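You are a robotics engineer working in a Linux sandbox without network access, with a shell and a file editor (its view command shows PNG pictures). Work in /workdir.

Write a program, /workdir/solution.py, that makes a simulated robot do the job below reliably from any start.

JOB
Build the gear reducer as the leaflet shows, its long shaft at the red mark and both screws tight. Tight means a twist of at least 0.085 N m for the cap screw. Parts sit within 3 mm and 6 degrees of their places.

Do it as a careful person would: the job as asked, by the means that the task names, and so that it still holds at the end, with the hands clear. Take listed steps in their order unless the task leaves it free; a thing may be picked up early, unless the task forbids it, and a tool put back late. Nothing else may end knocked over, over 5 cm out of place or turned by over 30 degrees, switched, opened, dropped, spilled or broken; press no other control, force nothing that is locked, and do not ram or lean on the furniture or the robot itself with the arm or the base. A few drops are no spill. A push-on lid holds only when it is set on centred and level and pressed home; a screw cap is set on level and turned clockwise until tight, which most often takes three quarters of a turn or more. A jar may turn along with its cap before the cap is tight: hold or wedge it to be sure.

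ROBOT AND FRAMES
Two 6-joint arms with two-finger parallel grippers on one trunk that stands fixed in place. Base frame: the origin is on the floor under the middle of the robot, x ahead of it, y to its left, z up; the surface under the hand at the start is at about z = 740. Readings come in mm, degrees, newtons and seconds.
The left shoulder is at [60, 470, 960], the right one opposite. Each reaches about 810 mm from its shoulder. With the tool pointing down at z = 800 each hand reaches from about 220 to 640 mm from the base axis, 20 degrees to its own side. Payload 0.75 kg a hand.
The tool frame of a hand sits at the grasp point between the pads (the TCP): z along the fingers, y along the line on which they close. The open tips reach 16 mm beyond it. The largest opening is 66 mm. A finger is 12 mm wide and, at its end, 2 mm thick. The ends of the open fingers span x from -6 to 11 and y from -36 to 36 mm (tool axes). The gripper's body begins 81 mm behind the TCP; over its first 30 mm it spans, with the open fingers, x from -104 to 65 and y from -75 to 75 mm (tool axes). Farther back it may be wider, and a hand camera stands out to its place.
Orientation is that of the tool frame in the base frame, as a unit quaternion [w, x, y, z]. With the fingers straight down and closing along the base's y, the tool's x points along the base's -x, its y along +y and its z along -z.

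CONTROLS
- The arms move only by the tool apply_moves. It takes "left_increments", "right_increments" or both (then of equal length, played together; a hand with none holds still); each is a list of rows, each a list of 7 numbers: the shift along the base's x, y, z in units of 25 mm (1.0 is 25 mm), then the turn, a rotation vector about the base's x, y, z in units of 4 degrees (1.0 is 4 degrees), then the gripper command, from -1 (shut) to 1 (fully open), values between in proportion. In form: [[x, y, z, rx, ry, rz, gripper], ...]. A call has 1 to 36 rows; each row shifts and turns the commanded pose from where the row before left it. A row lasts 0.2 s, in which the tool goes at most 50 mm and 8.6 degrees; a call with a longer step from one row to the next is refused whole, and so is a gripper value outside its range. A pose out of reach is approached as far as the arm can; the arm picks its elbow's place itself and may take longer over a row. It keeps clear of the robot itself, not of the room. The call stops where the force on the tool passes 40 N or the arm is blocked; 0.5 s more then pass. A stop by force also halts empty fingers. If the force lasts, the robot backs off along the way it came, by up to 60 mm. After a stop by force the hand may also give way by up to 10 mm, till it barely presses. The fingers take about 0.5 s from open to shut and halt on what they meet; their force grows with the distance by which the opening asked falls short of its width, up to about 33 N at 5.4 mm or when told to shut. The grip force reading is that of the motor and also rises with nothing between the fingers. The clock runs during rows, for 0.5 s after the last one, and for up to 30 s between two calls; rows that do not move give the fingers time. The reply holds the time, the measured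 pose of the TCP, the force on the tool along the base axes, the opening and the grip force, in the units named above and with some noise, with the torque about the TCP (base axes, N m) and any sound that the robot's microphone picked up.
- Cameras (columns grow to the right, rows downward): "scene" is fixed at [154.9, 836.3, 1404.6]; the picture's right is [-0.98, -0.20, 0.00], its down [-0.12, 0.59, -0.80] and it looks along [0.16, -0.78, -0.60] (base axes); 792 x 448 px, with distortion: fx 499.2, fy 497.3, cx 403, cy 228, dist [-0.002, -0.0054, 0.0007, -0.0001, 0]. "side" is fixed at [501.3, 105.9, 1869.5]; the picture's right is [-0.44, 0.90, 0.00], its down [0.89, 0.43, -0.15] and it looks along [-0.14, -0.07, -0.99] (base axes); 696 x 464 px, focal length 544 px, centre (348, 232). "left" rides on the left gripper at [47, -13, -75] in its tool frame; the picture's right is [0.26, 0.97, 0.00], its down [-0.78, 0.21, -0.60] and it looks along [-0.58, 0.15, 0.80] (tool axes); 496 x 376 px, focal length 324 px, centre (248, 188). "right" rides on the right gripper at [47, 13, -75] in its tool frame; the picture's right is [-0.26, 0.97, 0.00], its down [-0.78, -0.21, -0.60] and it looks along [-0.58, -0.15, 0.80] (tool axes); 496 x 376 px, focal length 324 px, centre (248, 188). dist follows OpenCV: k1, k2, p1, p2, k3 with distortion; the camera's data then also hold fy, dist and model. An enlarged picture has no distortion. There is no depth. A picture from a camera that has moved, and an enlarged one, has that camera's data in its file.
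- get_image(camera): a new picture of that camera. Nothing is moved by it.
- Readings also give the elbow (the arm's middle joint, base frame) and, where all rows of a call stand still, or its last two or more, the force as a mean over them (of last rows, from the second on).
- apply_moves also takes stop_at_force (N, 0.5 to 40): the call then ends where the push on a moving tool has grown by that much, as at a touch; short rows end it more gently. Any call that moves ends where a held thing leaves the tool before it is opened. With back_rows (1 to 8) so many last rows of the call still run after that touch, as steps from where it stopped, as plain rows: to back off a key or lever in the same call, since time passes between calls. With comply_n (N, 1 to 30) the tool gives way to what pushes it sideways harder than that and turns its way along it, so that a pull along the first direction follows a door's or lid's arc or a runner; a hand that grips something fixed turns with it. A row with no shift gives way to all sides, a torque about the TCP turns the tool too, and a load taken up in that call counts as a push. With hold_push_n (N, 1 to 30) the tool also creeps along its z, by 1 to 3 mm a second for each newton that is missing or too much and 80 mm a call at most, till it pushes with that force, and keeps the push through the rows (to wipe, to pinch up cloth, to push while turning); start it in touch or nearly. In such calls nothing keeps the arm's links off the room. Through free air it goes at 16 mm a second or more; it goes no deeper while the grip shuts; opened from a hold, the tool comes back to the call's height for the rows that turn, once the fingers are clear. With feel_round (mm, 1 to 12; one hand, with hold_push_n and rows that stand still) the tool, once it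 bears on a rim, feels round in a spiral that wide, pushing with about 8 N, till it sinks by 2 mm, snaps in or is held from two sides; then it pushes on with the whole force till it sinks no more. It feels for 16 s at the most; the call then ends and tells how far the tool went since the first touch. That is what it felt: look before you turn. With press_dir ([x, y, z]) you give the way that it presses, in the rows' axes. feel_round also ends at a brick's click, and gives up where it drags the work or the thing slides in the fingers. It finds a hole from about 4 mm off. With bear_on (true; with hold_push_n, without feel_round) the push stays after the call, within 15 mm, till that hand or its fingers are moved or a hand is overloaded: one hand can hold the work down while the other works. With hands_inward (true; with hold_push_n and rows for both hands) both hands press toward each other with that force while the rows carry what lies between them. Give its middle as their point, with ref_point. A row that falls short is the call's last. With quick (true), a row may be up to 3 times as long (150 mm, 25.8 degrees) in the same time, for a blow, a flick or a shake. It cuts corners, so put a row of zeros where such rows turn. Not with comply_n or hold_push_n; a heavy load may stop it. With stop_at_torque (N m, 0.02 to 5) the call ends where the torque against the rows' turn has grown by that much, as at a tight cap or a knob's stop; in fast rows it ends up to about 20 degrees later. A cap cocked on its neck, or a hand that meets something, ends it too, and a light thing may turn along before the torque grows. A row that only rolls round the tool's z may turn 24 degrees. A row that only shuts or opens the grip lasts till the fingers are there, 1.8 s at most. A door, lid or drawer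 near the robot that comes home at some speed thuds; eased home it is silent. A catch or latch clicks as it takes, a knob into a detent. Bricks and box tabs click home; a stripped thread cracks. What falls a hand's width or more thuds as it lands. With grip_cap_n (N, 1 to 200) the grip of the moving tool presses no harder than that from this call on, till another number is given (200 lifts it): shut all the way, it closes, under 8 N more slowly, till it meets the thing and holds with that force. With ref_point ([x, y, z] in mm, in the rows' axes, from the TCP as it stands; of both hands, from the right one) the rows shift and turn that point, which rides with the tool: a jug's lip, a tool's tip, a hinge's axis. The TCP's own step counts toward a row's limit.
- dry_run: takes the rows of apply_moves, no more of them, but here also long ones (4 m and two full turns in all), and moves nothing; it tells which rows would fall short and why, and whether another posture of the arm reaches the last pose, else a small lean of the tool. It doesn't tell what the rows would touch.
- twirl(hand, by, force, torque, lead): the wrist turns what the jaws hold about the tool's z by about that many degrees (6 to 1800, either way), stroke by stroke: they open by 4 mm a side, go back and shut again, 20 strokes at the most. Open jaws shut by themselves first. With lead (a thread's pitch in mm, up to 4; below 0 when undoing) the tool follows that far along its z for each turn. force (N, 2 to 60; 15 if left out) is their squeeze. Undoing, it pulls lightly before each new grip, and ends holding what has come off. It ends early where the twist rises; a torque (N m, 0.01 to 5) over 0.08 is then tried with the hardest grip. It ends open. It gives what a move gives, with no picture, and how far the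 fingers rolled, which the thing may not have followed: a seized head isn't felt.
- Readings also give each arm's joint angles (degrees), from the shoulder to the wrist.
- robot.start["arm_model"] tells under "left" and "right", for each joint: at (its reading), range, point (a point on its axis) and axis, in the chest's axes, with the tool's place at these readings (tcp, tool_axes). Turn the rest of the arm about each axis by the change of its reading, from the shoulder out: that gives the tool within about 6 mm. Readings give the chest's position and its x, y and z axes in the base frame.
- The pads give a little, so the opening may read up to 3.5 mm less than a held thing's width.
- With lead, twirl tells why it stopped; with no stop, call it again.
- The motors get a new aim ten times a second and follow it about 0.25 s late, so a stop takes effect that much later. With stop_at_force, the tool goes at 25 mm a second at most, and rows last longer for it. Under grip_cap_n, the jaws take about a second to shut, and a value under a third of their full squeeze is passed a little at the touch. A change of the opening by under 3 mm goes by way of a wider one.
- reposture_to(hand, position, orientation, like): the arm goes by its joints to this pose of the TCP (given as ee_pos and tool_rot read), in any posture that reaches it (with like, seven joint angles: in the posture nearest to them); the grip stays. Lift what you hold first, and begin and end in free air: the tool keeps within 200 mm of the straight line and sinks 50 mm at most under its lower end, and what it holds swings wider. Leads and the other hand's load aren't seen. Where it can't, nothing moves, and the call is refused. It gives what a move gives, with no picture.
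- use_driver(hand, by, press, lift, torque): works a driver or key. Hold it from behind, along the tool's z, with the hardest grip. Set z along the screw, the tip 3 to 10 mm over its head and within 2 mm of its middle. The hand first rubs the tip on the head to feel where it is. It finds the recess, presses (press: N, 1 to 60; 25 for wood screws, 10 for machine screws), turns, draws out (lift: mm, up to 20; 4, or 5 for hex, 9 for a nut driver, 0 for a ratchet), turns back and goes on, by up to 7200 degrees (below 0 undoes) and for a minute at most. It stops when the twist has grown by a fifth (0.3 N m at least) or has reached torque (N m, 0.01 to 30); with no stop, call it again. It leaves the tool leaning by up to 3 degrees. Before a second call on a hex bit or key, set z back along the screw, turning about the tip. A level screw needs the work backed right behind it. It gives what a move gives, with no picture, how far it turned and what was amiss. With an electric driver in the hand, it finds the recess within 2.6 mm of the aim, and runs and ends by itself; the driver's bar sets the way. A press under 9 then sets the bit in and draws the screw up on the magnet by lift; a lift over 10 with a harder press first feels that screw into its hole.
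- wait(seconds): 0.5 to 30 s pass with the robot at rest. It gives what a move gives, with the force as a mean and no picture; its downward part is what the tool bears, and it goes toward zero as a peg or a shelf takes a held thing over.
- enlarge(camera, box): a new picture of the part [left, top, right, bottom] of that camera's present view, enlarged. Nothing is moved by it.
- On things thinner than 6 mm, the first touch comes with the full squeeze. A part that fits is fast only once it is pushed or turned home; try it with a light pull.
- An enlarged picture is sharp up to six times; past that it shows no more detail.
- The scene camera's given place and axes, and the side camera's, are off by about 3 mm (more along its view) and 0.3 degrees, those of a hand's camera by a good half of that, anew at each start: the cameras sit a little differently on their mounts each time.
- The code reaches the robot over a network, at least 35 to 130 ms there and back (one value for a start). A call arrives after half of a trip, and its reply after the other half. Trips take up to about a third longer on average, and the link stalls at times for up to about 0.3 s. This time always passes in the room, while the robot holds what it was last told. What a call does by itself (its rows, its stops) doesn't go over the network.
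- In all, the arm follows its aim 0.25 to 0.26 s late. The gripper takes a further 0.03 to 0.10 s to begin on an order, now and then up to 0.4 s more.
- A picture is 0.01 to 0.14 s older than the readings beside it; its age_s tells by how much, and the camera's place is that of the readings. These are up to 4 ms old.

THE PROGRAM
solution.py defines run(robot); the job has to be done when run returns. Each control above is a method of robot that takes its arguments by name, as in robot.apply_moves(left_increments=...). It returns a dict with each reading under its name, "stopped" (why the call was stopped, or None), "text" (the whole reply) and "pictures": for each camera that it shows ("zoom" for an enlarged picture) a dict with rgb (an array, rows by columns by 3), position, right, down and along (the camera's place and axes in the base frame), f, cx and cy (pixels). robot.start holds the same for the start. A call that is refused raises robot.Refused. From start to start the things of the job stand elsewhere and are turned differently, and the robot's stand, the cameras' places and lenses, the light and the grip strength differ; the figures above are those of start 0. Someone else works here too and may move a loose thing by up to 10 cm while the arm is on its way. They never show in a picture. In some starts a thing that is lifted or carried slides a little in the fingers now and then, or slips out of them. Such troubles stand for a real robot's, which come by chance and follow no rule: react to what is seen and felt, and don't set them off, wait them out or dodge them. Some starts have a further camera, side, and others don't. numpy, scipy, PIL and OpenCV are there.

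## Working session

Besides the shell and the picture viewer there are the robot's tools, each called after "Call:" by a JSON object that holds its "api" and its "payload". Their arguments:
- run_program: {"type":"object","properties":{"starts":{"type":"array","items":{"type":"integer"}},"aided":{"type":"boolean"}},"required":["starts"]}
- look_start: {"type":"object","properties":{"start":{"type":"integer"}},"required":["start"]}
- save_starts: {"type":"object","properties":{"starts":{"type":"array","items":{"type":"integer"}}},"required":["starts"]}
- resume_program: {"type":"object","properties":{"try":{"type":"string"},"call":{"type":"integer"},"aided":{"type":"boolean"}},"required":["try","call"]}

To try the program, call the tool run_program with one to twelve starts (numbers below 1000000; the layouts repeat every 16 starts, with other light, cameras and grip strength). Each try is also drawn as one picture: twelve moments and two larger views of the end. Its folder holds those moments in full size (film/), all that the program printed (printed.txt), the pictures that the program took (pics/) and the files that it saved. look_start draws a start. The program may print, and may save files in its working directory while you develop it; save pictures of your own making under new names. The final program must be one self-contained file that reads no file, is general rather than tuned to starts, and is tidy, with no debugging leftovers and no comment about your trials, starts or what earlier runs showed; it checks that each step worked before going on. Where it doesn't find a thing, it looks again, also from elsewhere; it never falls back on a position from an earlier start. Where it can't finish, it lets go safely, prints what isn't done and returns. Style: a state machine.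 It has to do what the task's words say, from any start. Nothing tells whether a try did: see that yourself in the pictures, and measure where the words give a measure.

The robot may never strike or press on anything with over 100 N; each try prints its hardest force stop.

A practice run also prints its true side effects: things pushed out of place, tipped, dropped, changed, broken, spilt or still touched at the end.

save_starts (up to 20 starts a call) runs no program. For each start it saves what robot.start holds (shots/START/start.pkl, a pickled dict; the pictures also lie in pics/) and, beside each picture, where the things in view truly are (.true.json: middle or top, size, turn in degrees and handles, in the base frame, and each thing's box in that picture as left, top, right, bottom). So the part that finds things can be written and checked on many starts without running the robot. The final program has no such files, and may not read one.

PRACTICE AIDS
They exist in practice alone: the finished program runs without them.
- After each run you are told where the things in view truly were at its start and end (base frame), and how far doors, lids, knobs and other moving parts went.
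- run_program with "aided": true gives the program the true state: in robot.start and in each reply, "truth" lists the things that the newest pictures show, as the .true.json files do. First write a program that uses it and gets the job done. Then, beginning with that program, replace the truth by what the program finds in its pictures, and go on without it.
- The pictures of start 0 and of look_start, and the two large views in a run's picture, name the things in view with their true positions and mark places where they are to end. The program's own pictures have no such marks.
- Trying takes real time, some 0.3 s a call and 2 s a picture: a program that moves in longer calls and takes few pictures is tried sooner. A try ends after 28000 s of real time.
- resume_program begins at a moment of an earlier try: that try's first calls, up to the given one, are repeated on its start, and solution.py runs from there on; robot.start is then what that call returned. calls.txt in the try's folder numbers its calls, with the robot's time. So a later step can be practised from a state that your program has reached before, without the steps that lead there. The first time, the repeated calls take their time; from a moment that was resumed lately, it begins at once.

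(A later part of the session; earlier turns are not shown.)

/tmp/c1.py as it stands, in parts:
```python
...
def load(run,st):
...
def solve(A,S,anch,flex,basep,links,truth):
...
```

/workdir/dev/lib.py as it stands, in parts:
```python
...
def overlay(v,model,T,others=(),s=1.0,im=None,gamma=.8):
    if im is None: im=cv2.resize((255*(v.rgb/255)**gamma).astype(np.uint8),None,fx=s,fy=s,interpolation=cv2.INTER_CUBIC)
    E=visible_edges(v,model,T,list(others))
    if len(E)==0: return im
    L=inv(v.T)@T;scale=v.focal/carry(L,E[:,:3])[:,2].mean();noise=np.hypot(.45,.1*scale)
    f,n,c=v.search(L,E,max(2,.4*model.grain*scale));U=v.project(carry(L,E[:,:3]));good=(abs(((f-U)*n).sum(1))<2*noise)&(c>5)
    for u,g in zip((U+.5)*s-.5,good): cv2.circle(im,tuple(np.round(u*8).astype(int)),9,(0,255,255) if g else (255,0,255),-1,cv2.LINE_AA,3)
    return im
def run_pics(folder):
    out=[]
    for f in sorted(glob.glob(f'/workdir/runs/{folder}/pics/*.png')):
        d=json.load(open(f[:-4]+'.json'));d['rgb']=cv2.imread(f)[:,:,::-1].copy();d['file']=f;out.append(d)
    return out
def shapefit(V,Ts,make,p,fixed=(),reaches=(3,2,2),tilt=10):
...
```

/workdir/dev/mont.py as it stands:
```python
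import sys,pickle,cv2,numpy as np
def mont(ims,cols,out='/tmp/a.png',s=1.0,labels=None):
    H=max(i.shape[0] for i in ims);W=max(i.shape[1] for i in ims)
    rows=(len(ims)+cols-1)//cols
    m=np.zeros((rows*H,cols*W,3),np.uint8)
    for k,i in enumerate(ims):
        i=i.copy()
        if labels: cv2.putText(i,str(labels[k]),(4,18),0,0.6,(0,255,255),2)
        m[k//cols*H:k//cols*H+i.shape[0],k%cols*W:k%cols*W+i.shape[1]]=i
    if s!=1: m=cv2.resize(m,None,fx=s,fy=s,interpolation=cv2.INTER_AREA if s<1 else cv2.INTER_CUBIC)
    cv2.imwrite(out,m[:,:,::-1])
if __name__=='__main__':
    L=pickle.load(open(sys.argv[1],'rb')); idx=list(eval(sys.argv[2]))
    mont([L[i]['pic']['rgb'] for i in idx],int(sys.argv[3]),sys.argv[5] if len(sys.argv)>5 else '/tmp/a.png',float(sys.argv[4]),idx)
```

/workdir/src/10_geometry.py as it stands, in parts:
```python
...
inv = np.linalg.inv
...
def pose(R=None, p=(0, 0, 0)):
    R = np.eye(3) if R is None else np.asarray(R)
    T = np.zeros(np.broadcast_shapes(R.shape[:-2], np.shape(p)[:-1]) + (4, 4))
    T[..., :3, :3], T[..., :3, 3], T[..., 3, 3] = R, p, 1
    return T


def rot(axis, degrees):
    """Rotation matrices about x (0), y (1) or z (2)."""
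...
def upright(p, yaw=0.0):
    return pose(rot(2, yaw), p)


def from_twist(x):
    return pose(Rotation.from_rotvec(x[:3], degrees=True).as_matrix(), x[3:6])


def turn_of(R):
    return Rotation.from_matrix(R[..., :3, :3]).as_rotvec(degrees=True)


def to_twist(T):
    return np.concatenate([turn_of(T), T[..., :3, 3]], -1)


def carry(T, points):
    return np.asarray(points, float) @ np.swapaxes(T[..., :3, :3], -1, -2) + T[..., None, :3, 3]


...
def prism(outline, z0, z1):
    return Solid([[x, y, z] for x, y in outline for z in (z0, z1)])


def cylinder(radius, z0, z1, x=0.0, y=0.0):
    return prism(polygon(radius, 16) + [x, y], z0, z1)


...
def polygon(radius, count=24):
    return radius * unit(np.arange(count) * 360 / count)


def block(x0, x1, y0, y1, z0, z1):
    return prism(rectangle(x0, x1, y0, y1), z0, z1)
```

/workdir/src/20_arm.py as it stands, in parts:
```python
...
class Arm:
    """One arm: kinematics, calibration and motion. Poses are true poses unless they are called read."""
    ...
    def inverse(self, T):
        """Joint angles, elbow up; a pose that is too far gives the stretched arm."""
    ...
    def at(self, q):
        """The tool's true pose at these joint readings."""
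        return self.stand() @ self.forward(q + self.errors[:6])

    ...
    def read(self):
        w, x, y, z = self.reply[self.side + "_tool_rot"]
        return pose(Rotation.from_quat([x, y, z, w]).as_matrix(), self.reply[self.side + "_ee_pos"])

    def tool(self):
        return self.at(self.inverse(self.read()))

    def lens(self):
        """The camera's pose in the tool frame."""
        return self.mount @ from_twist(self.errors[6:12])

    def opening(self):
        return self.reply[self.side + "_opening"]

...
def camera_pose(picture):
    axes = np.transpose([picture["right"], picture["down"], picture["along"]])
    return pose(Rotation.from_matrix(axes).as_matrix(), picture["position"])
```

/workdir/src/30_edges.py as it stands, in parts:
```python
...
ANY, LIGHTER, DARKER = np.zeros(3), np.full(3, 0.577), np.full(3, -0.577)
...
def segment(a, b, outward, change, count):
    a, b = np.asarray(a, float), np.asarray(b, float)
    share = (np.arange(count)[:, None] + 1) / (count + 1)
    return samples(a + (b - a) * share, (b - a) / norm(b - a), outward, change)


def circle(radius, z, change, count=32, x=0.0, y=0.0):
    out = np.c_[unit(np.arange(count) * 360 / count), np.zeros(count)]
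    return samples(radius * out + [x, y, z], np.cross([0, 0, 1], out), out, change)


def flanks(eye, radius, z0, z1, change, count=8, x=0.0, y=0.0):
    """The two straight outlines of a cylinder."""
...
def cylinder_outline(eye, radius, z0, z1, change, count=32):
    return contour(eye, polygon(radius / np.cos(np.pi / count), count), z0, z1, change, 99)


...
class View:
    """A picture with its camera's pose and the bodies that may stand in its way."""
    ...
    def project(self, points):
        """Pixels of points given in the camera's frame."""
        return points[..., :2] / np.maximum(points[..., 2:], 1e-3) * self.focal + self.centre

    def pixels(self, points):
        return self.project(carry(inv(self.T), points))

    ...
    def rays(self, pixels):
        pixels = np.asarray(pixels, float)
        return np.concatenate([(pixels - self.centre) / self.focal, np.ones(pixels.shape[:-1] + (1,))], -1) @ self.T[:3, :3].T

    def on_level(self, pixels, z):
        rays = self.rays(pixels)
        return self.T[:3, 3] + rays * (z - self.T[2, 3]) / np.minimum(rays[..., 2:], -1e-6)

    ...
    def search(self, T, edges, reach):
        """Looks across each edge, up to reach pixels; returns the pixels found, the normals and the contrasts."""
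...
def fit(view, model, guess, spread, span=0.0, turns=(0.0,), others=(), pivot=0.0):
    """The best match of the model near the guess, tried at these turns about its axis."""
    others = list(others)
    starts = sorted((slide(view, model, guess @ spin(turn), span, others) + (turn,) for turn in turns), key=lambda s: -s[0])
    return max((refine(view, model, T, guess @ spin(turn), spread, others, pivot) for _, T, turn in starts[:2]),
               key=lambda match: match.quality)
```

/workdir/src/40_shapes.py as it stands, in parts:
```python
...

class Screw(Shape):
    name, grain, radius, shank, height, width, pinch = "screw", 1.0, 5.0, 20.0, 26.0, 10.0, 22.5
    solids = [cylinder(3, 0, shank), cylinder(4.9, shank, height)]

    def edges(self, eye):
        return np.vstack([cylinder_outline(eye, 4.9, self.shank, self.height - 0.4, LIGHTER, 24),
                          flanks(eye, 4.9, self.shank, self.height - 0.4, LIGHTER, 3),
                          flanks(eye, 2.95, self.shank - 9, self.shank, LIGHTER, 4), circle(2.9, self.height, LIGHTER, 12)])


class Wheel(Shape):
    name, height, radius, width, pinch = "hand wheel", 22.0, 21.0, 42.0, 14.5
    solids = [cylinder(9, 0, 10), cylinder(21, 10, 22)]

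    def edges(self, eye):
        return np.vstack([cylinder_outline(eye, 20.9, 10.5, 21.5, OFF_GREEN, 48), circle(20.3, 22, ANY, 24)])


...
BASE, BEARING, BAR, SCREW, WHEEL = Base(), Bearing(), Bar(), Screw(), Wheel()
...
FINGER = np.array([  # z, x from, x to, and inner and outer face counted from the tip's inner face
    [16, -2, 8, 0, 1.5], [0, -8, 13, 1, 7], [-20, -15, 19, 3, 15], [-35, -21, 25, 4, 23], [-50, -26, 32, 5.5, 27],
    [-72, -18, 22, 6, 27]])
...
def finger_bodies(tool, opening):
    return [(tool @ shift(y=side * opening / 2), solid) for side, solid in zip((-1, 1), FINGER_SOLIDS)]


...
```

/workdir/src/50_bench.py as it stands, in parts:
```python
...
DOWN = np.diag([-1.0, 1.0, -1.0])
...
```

View /tmp/a.png

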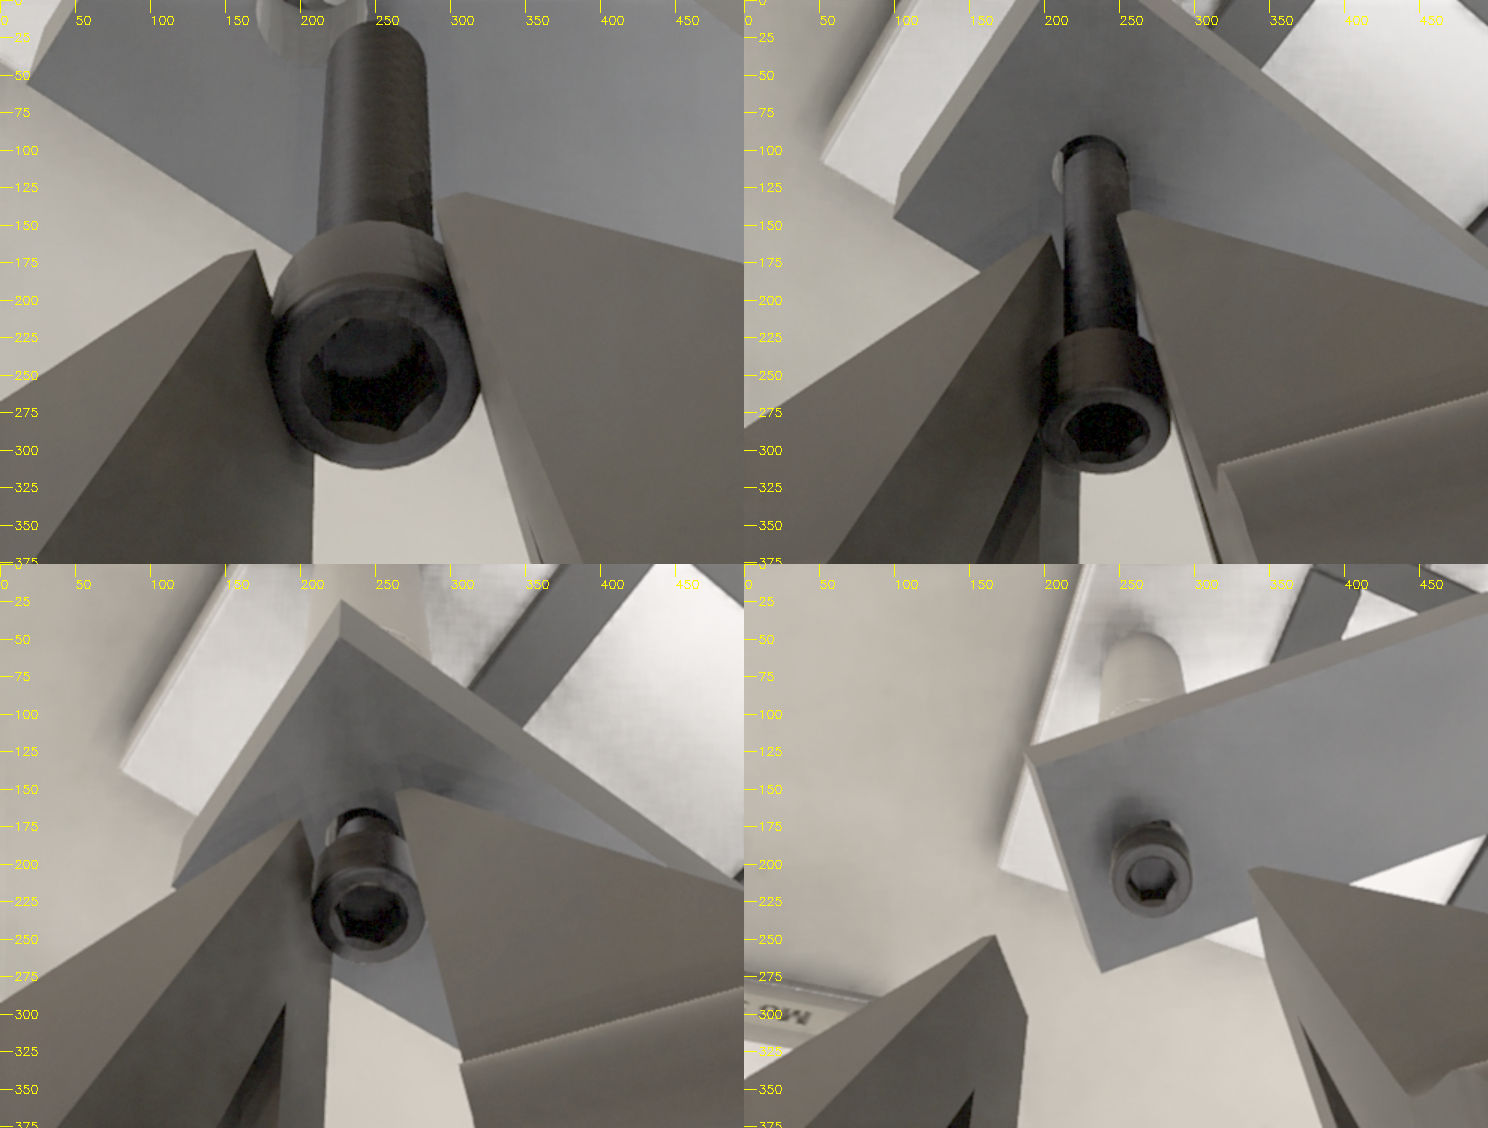

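```bash
cd /workdir; python3 - <<'P'
s=open('src/40_shapes.py').read()
a=s.index('class Screw(Shape):');b=s.index('class Wheel(Shape):')
s=s[:a]+'''class Screw(Shape):
    name, grain, radius, shank, height, width, pinch = "screw", 0.8, 5.0, 25.0, 31.0, 10.0, 26.5
    solids = [cylinder(3, 0, shank), cylinder(4.9, shank, height)]

    def edges(self, eye):
        return np.vstack([cylinder_outline(eye, 4.95, self.shank, self.height - 0.5, LIGHTER, 24),
                          flanks(eye, 4.95, self.shank, self.height - 0.5, LIGHTER, 3), circle(3.4, self.height, LIGHTER, 16),
                          cylinder_outline(eye, 2.95, 0.2, self.shank, LIGHTER, 20), flanks(eye, 2.95, 0, self.shank, LIGHTER, 10)])


'''+s[b:]
open('src/40_shapes.py','w').write(s)
P
cat > /tmp/t.py <<'E'
exec(open('/workdir/dev/lib.py').read())
ims=[]
for run,idx in (('015_start48',(15,16,17)),('015_start32',(15,16,17))):
    P=run_pics(run)
    P=[p for p in P if 'zoom' in p['file']]
    st=pickle.load(open('shots/0/start.pkl','rb'))
    class R: start=st
    arm=Arm(R,'right');arm.errors=np.array([-0.46,0.34,-0.61,-0.56,1.83,-0.12,-0.08,0.05,0.01,1.51,-0.54,0.73,-0.08,-0.21,-0.,1.08,1.01,-1.12])*([1]*6+[0]*6+[1]*6)
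    for i in idx:
        p=P[i];tool=arm.at(arm.inverse(camera_pose(p)@inv(arm.mount)))
        v=View(p,tool@arm.lens(),finger_bodies(tool,26 if i==15 else 8.5))
        if i==15:
            g=upright(v.on_level([75,290],785.5)-[0,0,31]);oth=[(upright([*g[:2,3],740]),block(-30,30,-30,30,0,30))]
            m=fit(v,SCREW,g,(1,1,1,9,9,3),4,others=oth);print(m.quality,m.count,to_twist(m.pose))
        else:
            oth=[];g=tool@pose(DOWN,[1,0,44]);m=fit(v,SCREW,g,(6,6,6,3,3,3),2,pivot=27)
            m=fit(v,SCREW,m.pose,(6,6,6,3,3,3),0,pivot=27);H=inv(tool)@m.pose;print(m.quality,m.count,turn_of(H@pose(DOWN)),carry(H,[[0,0,31],[0,0,0]]).ravel())
        ims.append(overlay(v,SCREW,m.pose,oth,gamma=.5))
mont(ims,3)
E
python3 /tmp/t.py
```

```text
0.8095238095238095 34 [  -0.48    0.61   -0.    522.29 -162.5   753.24]
0.7333333333333333 33 [-2.1   6.7  -0.01] [ 1.28  0.03 14.    4.89  1.17 44.77]
0.7872340425531915 37 [-2.18  6.68 -0.01] [ 1.43  0.04 13.69  5.04  1.22 44.45]
0.8222222222222222 37 [  -0.16    0.79   -0.    524.62 -164.14  754.05]
0.2909090909090909 16 [-0.35  2.18  0.01] [ 3.47 -1.07  8.54  4.65 -0.89 39.52]
0.36 18 [ 0.31  1.64 -0.  ] [ 1.78 -1.5  12.66  2.66 -1.67 43.65]
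```

View /tmp/a.png

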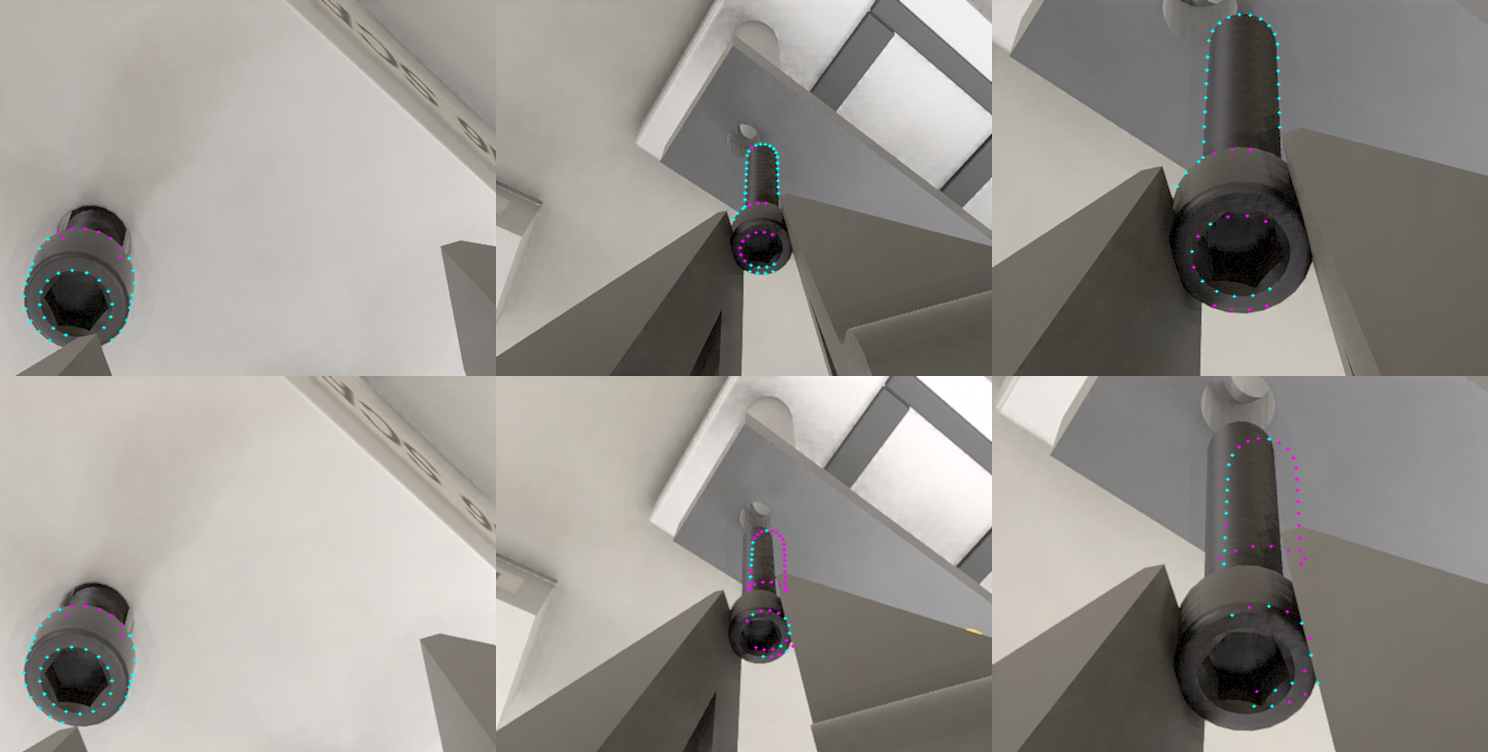

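```bash
cd /workdir; cat > /tmp/t.py <<'E'
exec(open('/workdir/dev/lib.py').read())
ims=[];V=[];Ts=[]
def make(p,eye):
    L=p['L'];H=p['H']
    E=np.vstack([circle(p['R'],-H,ANY,40),circle(p['R'],-p['c'],ANY,40),circle(p['s'],0,ANY,40),flanks(eye,p['R'],-H,-p['c'],ANY,5),
      circle(p['r'],-L,LIGHTER,40),flanks(eye,p['r'],-L,-H,LIGHTER,30)])
    return E,[(np.eye(4),prism(polygon(p['R'],40),-H,-p['c'])),(np.eye(4),prism(polygon(p['r'],40),-L,-H))]
for L0,tilt in ((31,6.7),(36,3),(41,0)):
  V=[];Ts=[]
  for run,i,hx in (('015_start48',17,(248,246)),('015_start32',17,(253.5,292))):
    P=[p for p in run_pics(run) if 'zoom' in p['file']];p=dict(P[i]);p['rgb']=255*(p['rgb']/255)**.55
    st=pickle.load(open('shots/0/start.pkl','rb'))
    class R: start=st
    arm=Arm(R,'right');v=View(p,arm.mount,finger_bodies(np.eye(4),9.5))
    h=v.T[:3,3]+v.rays(hx)*101.5
    T=pose(rot(1,tilt)@rot(0,-2 if run[-1]=='8' else 0)@DOWN,h);V.append(v);Ts.append(inv(v.T)@T)
  p,Ts=shapefit(V,Ts,make,dict(L=L0,H=6.,R=5.,c=.5,s=3.4,r=3.),fixed=('R',),reaches=(9,6,4,3,3))
  for v,T in zip(V,Ts): H=v.T@T;print('  ',turn_of(H@pose(DOWN)),H[:3,3])
  class M:
    grain=1
    def edges(s,eye): return make(p,eye)[0]
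    def bodies(s): return make(p,np.ones(3)*50)[1]
  ims+=[overlay(v,M(),v.T@T,gamma=1) for v,T in zip(V,Ts)]
mont(ims[::2]+ims[1::2],3)
E
python3 /tmp/t.py
```

```text
{'L': 34.29, 'H': 5.93, 'R': 5.0, 'c': 0.94, 's': 3.18, 'r': 3.02} med 0.33
   [-1.37  3.72  0.13] [ 0.7  -0.15 16.08]
   [ 0.7   5.18 -0.05] [-0.17 -3.24 14.04]
{'L': 36.0, 'H': 6.06, 'R': 5.0, 'c': 0.7, 's': 3.51, 'r': 2.99} med 0.46
   [-1.15  2.71  0.03] [ 0.97 -0.11 15.15]
   [ 0.89  3.69 -0.02] [ 0.22 -3.16 13.26]
{'L': 44.11, 'H': 7.06, 'R': 5.0, 'c': 0.21, 's': 3.48, 'r': 2.41} med 0.42
   [-1.19 -1.41  0.36] [ 0.75 -0.15 15.69]
   [ 0.55 -0.52  0.05] [-0.59 -3.37 14.53]
```

View /tmp/a.png

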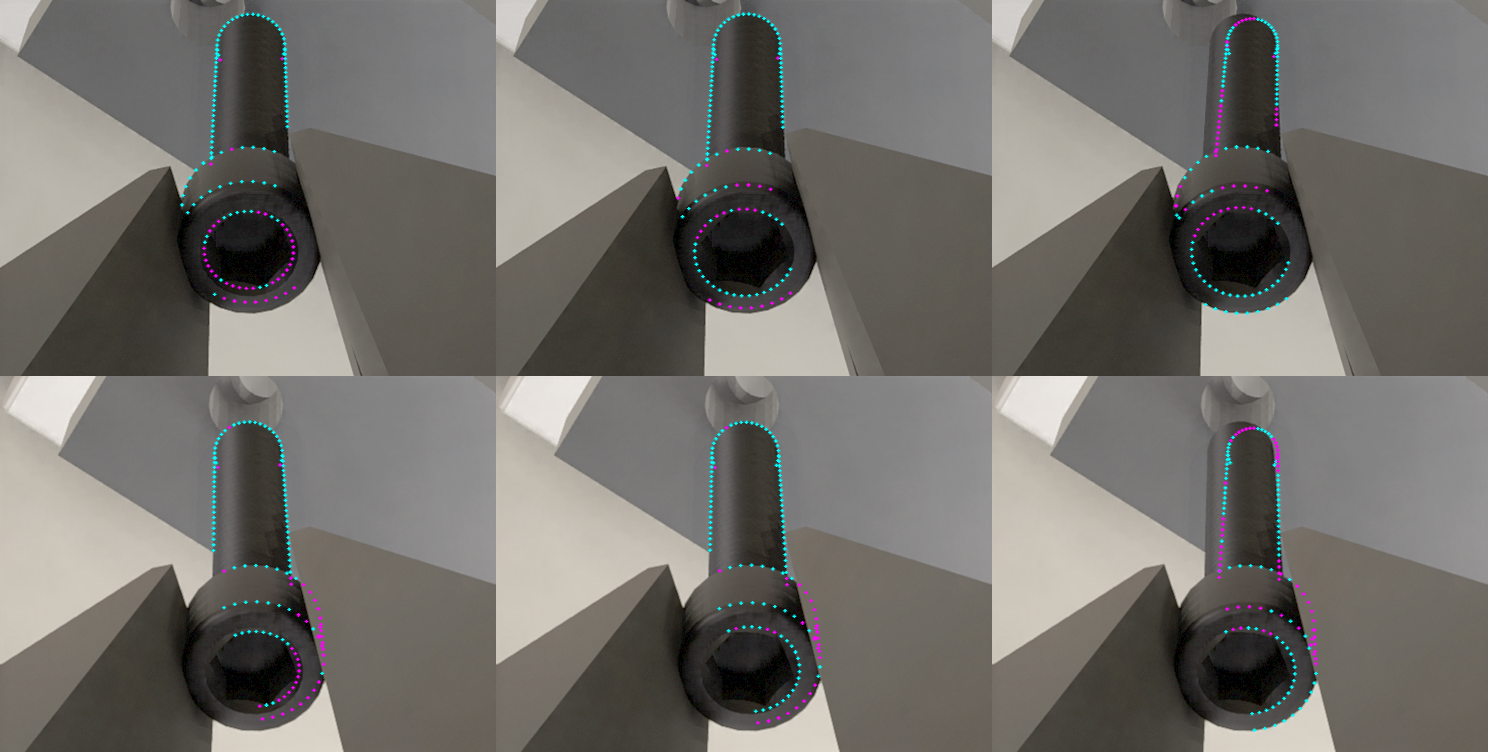

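```bash
cd /workdir; cat > /tmp/t.py <<'E'
exec(open('/workdir/dev/lib.py').read())
ims=[]
for n,side in ((0,'left'),(0,'right'),(5,'left'),(9,'right')):
    st=pickle.load(open(f'shots/{n}/start.pkl','rb'))
    class R: start=st
    arm=Arm(R,side);p=st['pictures'][side];v=View(p,arm.mount);print(arm.mount[:3,3],arm.mount[:3,2],p['f'],p['cx'],p['cy'],arm.opening())
    im=cv2.resize((255*(p['rgb']/255)**.55).astype(np.uint8),None,fx=1.6,fy=1.6,interpolation=cv2.INTER_CUBIC)
    for s in(-1,1):
        for z,x0,x1,a,b in FINGER:
            for x in(x0,x1):
                for y in(a,b):
                    u=(v.pixels([[x,s*(33+y),z]])[0]+.5)*1.6;cv2.circle(im,tuple(u.astype(int)),2,(255,255,0) if y==a else (255,0,0),-1)
    ims.append(im)
mont(ims,2)
E
python3 /tmp/t.py
```

```text
[ 47.1  -11.74 -74.99] [-0.58  0.15  0.8 ] 324.2 248.0 188.0 66.1
[ 47.33  12.12 -76.1 ] [-0.58 -0.15  0.8 ] 324.2 248.0 188.0 65.9
[ 46.8  -11.94 -74.91] [-0.58  0.15  0.8 ] 324.2 248.0 188.0 66.1
[ 47.81  12.94 -76.15] [-0.58 -0.15  0.8 ] 324.2 248.0 188.0 65.9
```

View /tmp/a.png

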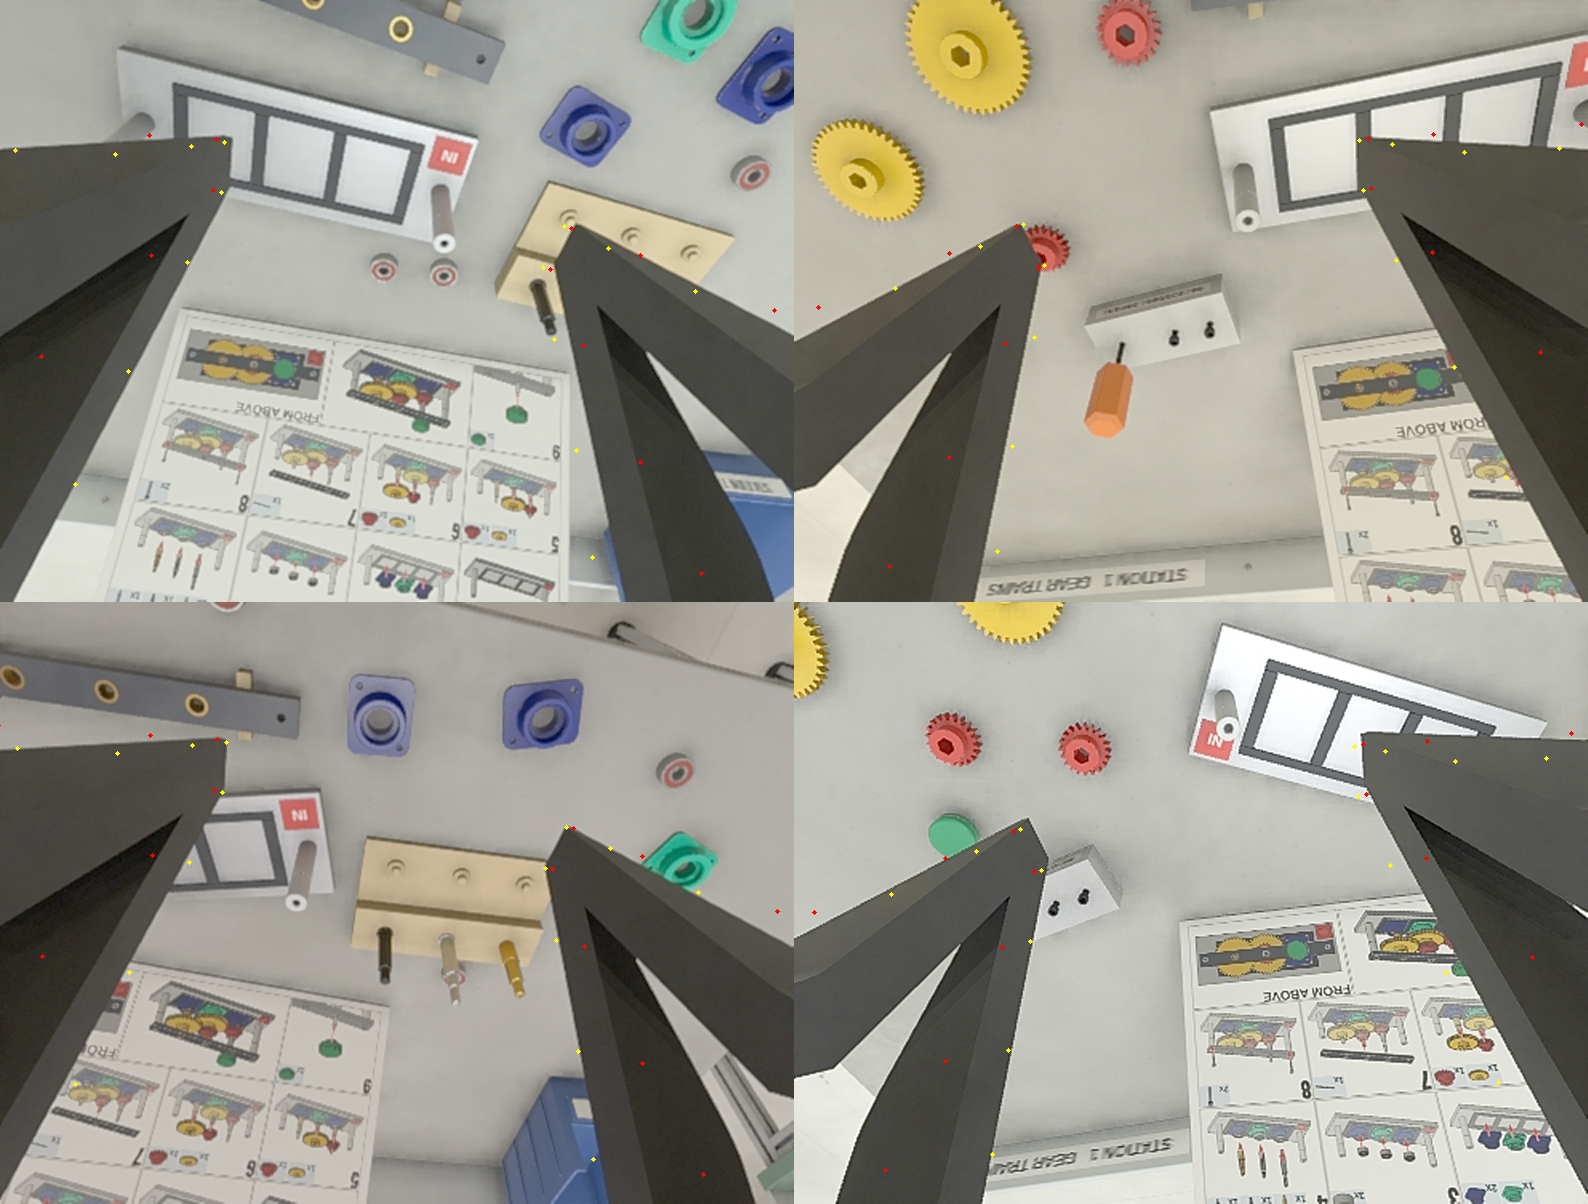

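Call:
{"api": "save_starts", "payload": {"starts": [16,17,18,19,20,21,22,23,24,25,26,27,28,29,30,31]}}

```text
shots/16: start.pkl, pics/000_scene.true.json, pics/000_right.true.json, pics/000_left.true.json, pics/000_side.true.json
shots/17: start.pkl, pics/000_scene.true.json, pics/000_right.true.json, pics/000_left.true.json, pics/000_side.true.json
shots/18: start.pkl, pics/000_scene.true.json, pics/000_right.true.json, pics/000_left.true.json, pics/000_side.true.json
shots/19: start.pkl, pics/000_scene.true.json, pics/000_right.true.json, pics/000_left.true.json, pics/000_side.true.json
shots/20: start.pkl, pics/000_scene.true.json, pics/000_right.true.json, pics/000_left.true.json, pics/000_side.true.json
shots/21: start.pkl, pics/000_scene.true.json, pics/000_right.true.json, pics/000_left.true.json, pics/000_side.true.json
shots/22: start.pkl, pics/000_scene.true.json, pics/000_right.true.json, pics/000_left.true.json, pics/000_side.true.json
shots/23: start.pkl, pics/000_scene.true.json, pics/000_right.true.json, pics/000_left.true.json, pics/000_side.true.json
shots/24: start.pkl, pics/000_scene.true.json, pics/000_right.true.json, pics/000_left.true.json, pics/000_side.true.json
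shots/25: start.pkl, pics/000_scene.true.json, pics/000_right.true.json, pics/000_left.true.json, pics/000_side.true.json
shots/26: start.pkl, pics/000_scene.true.json, pics/000_right.true.json, pics/000_left.true.json, pics/000_side.true.json
shots/27: start.pkl, pics/000_scene.true.json, pics/000_right.true.json, pics/000_left.true.json, pics/000_side.true.json
shots/28: start.pkl, pics/000_scene.true.json, pics/000_right.true.json, pics/000_left.true.json, pics/000_side.true.json
shots/29: start.pkl, pics/000_scene.true.json, pics/000_right.true.json, pics/000_left.true.json, pics/000_side.true.json
shots/30: start.pkl, pics/000_scene.true.json, pics/000_right.true.json, pics/000_left.true.json, pics/000_side.true.json
shots/31: start.pkl, pics/000_scene.true.json, pics/000_right.true.json, pics/000_left.true.json, pics/000_side.true.json
```

```bash
cd /workdir; cat > /tmp/t.py <<'E'
exec(open('/workdir/dev/lib.py').read())
def make(p,half=33):
    E=[]
    for s in(-1,1):
        y=lambda k:s*(half+k)
        E+=[segment([p['xa'],y(p['y']),p['z']],[p['xb'],y(p['y']),p['z']],[0,-s,1],LIGHTER,8),
            segment([p['xb'],y(p['y']),p['z']],[p['xk'],y(p['yk']),-20],[-1,0,0],LIGHTER,12),
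            segment([p['xo'],y(p['yo']),p['z']],[p['xf'],y(p['yf']),-10],[1,0,0],LIGHTER,12)]
    return np.vstack(E)
p=dict(xa=8,xb=-2,y=0.,z=16.,xk=-14,yk=4.5,xo=8,yo=1.5,xf=14,yf=10)
class M(Shape):
    period=360;grain=2.
    def edges(s,eye): return make(p)
V=[]
for n in range(32):
  st=pickle.load(open(f'shots/{n}/start.pkl','rb'))
  class R: start=st
  for side in('left','right'):
    arm=Arm(R,side);V.append(View(st['pictures'][side],arm.mount))
print('given mounts',np.mean([v.T[:3,3] for v in V[::2]],0),np.std([v.T[:3,3] for v in V[::2]],0))
keys=list(p)
Ts=[np.eye(4)]*len(V)
for it,reach in enumerate((9,5,3,2,2)):
    if it==0: Ts=[fit(v,M(),np.eye(4),(.2,.2,.2,2,2,2),4).pose for v in V]
    F=[v.search(inv(v.T)@T,make(p),reach) for v,T in zip(V,Ts)]
    def res(q,T,v,f):
        E=make(q) if isinstance(q,dict) else q
        C=inv(v.T)@T@v.T
        return np.r_[((v.project(carry(inv(v.T)@T,E[:,:3]))-f[0])*f[1]).sum(1)*(f[2]>20)/.3,to_twist(C)/[.17,.17,.17,1.5,1.5,1.5]]
    for _ in range(3):
        A=np.zeros((10,10));g=np.zeros(10);S=[]
        E0=make(p);Es=[make({**p,k:p[k]+1e-3}) for k in keys]
        for v,T,f in zip(V,Ts,F):
            r=res(E0,T,v,f);w=np.ones(len(r));w[:-6]=1/(1+(r[:-6]/reach)**2)
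            Jp=np.array([(res(E,T,v,f)-r)/1e-3 for E in Es]).T;Jt=np.array([(res(E0,T@from_twist(e*1e-3),v,f)-r)/1e-3 for e in np.eye(6)]).T
            Hi=inv(Jt.T*w@Jt);B=Jp.T*w@Jt;A+=Jp.T*w@Jp-B@Hi@B.T;g+=Jp.T*w@r-B@Hi@(Jt.T*w@r);S.append((Hi,B,Jt.T*w@r))
        d=-np.linalg.solve(A+.1*np.eye(10),g);p={k:p[k]+x for k,x in zip(keys,d)}
        Ts=[T@from_twist(-Hi@(b+B.T@d)) for T,(Hi,B,b) in zip(Ts,S)]
    print({k:round(float(x),2) for k,x in p.items()},np.median([np.median(abs(res(p,T,v,f)[:-6]))*.3 for v,T,f in zip(V,Ts,F)]))
X=np.array([to_twist(inv(v.T)@inv(T)@v.T) for v,T in zip(V,Ts)]);print(X.mean(0),X.std(0));print(X[:2])
print([round(fit(v,M(),np.eye(4),(.2,.2,.2,2,2,2),4).quality,2) for v in V])
mont([overlay(V[i],M(),Ts[i]) for i in(0,1,14,15,26,27)],3)
E
python3 /tmp/t.py
```

```text
given mounts [ 47.01 -12.37 -74.7 ] [0.58 0.55 0.18]
{'xa': 3.99, 'xb': -3.0, 'y': 0.78, 'z': 19.0, 'xk': -16.94, 'yk': 4.76, 'xo': 6.76, 'yo': 4.14, 'xf': 12.85, 'yf': 15.83} 0.09745256558371668
{'xa': 2.58, 'xb': -0.61, 'y': -0.8, 'z': 14.44, 'xk': -12.79, 'yk': 2.5, 'xo': 8.76, 'yo': 2.01, 'xf': 13.92, 'yf': 11.74} 0.07536518040000023
{'xa': 3.79, 'xb': 0.22, 'y': -1.36, 'z': 12.83, 'xk': -11.41, 'yk': 1.82, 'xo': 9.5, 'yo': 1.1, 'xf': 14.31, 'yf': 10.29} 0.06510724572652624
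{'xa': 5.06, 'xb': 0.34, 'y': -1.44, 'z': 12.6, 'xk': -11.2, 'yk': 1.71, 'xo': 9.6, 'yo': 0.99, 'xf': 14.34, 'yf': 10.17} 0.06448313978232367
{'xa': 5.85, 'xb': 0.26, 'y': -1.39, 'z': 12.74, 'xk': -11.33, 'yk': 1.77, 'xo': 9.53, 'yo': 1.09, 'xf': 14.28, 'yf': 10.36} 0.06462604910131256
[ 0.   -0.01 -0.   -0.    0.08  0.06] [0.09 0.1  0.14 1.14 1.13 1.88]
[[-0.12  0.13  0.06 -1.45 -0.11  1.23]
 [ 0.17  0.21  0.09 -0.36  0.18  0.49]]
[np.float64(1.0), np.float64(0.84), np.float64(1.0), np.float64(0.97), np.float64(0.95), np.float64(0.98), np.float64(0.95), np.float64(1.0), np.float64(0.98), np.float64(1.0), np.float64(0.97), np.float64(0.98), np.float64(0.98), np.float64(0.98), np.float64(0.98), np.float64(0.95), np.float64(0.98), np.float64(0.94), np.float64(0.94), np.float64(0.98), np.float64(1.0), np.float64(1.0), np.float64(0.95), np.float64(0.98), np.float64(1.0), np.float64(0.97), np.float64(1.0), np.float64(0.97), np.float64(1.0), np.float64(1.0), np.float64(1.0), np.float64(1.0), np.float64(0.98), np.float64(1.0), np.float64(1.0), np.float64(0.95), np.float64(0.95), np.float64(0.97), np.float64(1.0), np.float64(0.97), np.float64(0.98), np.float64(1.0), np.float64(0.95), np.float64(1.0), np.float64(0.83), np.float64(0.98), np.float64(1.0), np.float64(1.0), np.float64(0.97), np.float64(0.97), np.float64(0.98), np.float64(1.0), np.float64(0.91), np.float64(1.0), np.float64(0.91), np.float64(0.97), np.float64(1.0), np.float64(0.95), np.float64(0.97), np.float64(1.0), np.float64(1.0), np.float64(1.0), np.float64(0.95), np.float64(1.0)]
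```

View /tmp/a.png

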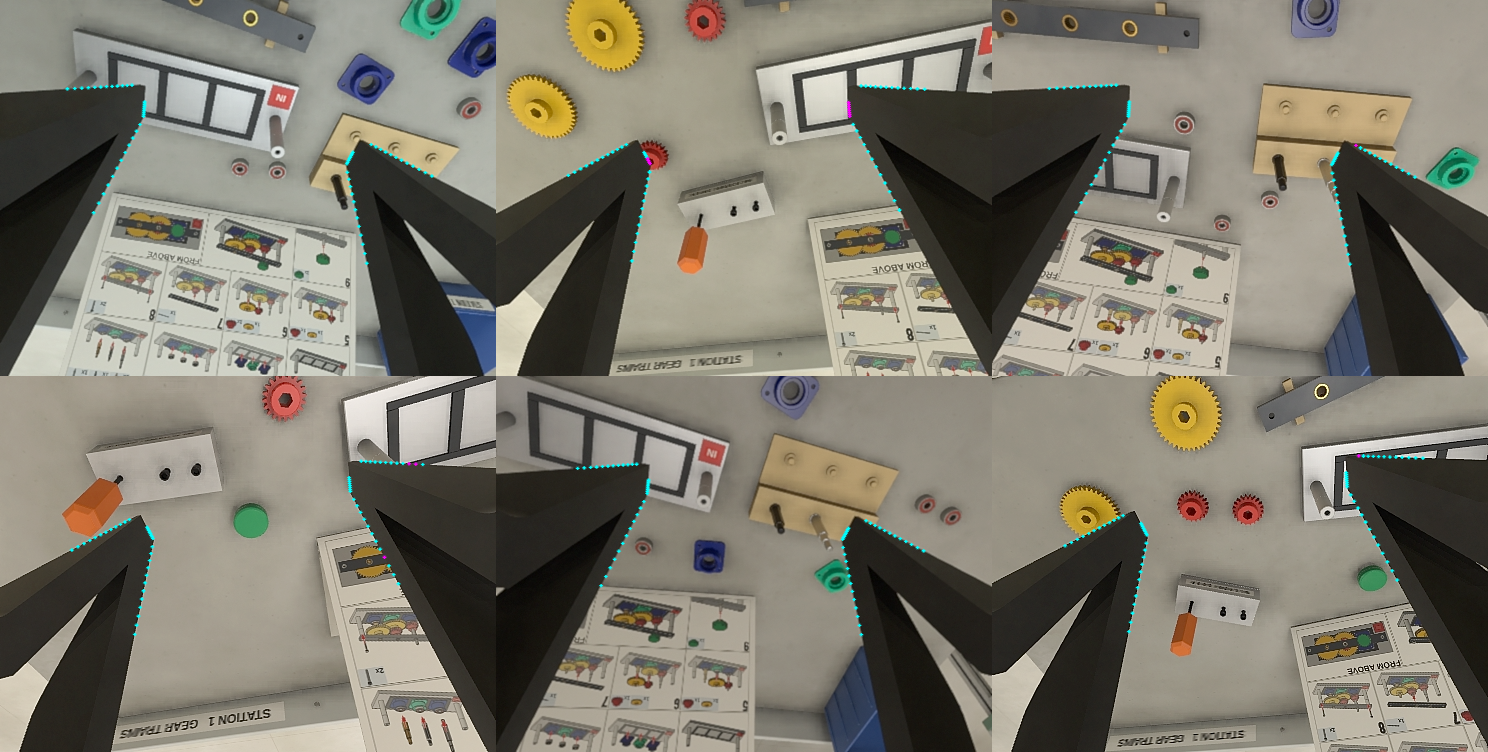

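```bash
cd /workdir; sed -i "s/d=-np.linalg.solve(A+.1\*np.eye(10),g)/d=-np.linalg.solve(A+np.diag([1e9,.1,.1,1e9,.1,.1,.1,.1,.1,.1]),g)/; s/xa=8,xb/xa=7,xb/" /tmp/t.py; python3 /tmp/t.py | cut -c1-200 | tail -6; cat > /tmp/t2.py <<'E'
exec(open('/workdir/dev/lib.py').read())
ims=[]
for n in (0,13,16,29):
    st=pickle.load(open(f'shots/{n}/start.pkl','rb'));im=st['pictures']['right']['rgb']
    hsv=cv2.cvtColor(im,cv2.COLOR_RGB2HSV);m=((hsv[...,0]>5)&(hsv[...,0]<16)&(hsv[...,1]>150)&(hsv[...,2]>100)).astype(np.uint8)
    m=cv2.erode(m,np.ones((5,5)));y,x=np.nonzero(m)
    if len(x): x,y=int(np.median(x)),int(np.median(y));ims.append(cv2.resize(im[max(y-95,0):y-15,max(x-30,0):x+90][::-1,::-1],None,fx=6,fy=6,interpolation=cv2.INTER_LANCZOS4))
ims.append(cv2.imread('runs/015_start48/pics/063_zoom.png')[::-1,::-1,::-1] if glob.glob('runs/015_start48/pics/063_zoom.png') else ims[0])
mont(ims[:4],2)
E
python3 /tmp/t2.py
```

```text
{'xa': 7.0, 'xb': -1.47, 'y': -0.23, 'z': 16.0, 'xk': -14.22, 'yk': 3.24, 'xo': 8.05, 'yo': 2.68, 'xf': 13.48, 'yf': 13.29} 0.07138376016803472
{'xa': 7.0, 'xb': -1.47, 'y': -0.23, 'z': 16.0, 'xk': -14.21, 'yk': 3.24, 'xo': 8.06, 'yo': 2.66, 'xf': 13.49, 'yf': 13.28} 0.0707946764195678
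[ 0.   -0.01 -0.    0.01 -0.03  0.04] [0.1  0.11 0.14 1.1  1.16 1.94]
[[-0.14  0.17  0.09 -1.98 -0.27  1.3 ]
 [ 0.17  0.29  0.09 -0.08  0.09  0.42]]
[np.float64(1.0), np.float64(0.89), np.float64(1.0), np.float64(0.97), np.float64(0.97), np.float64(1.0), np.float64(0.95), np.float64(1.0), np.float64(1.0), np.float64(1.0), np.float64(0.97), np.floa
```

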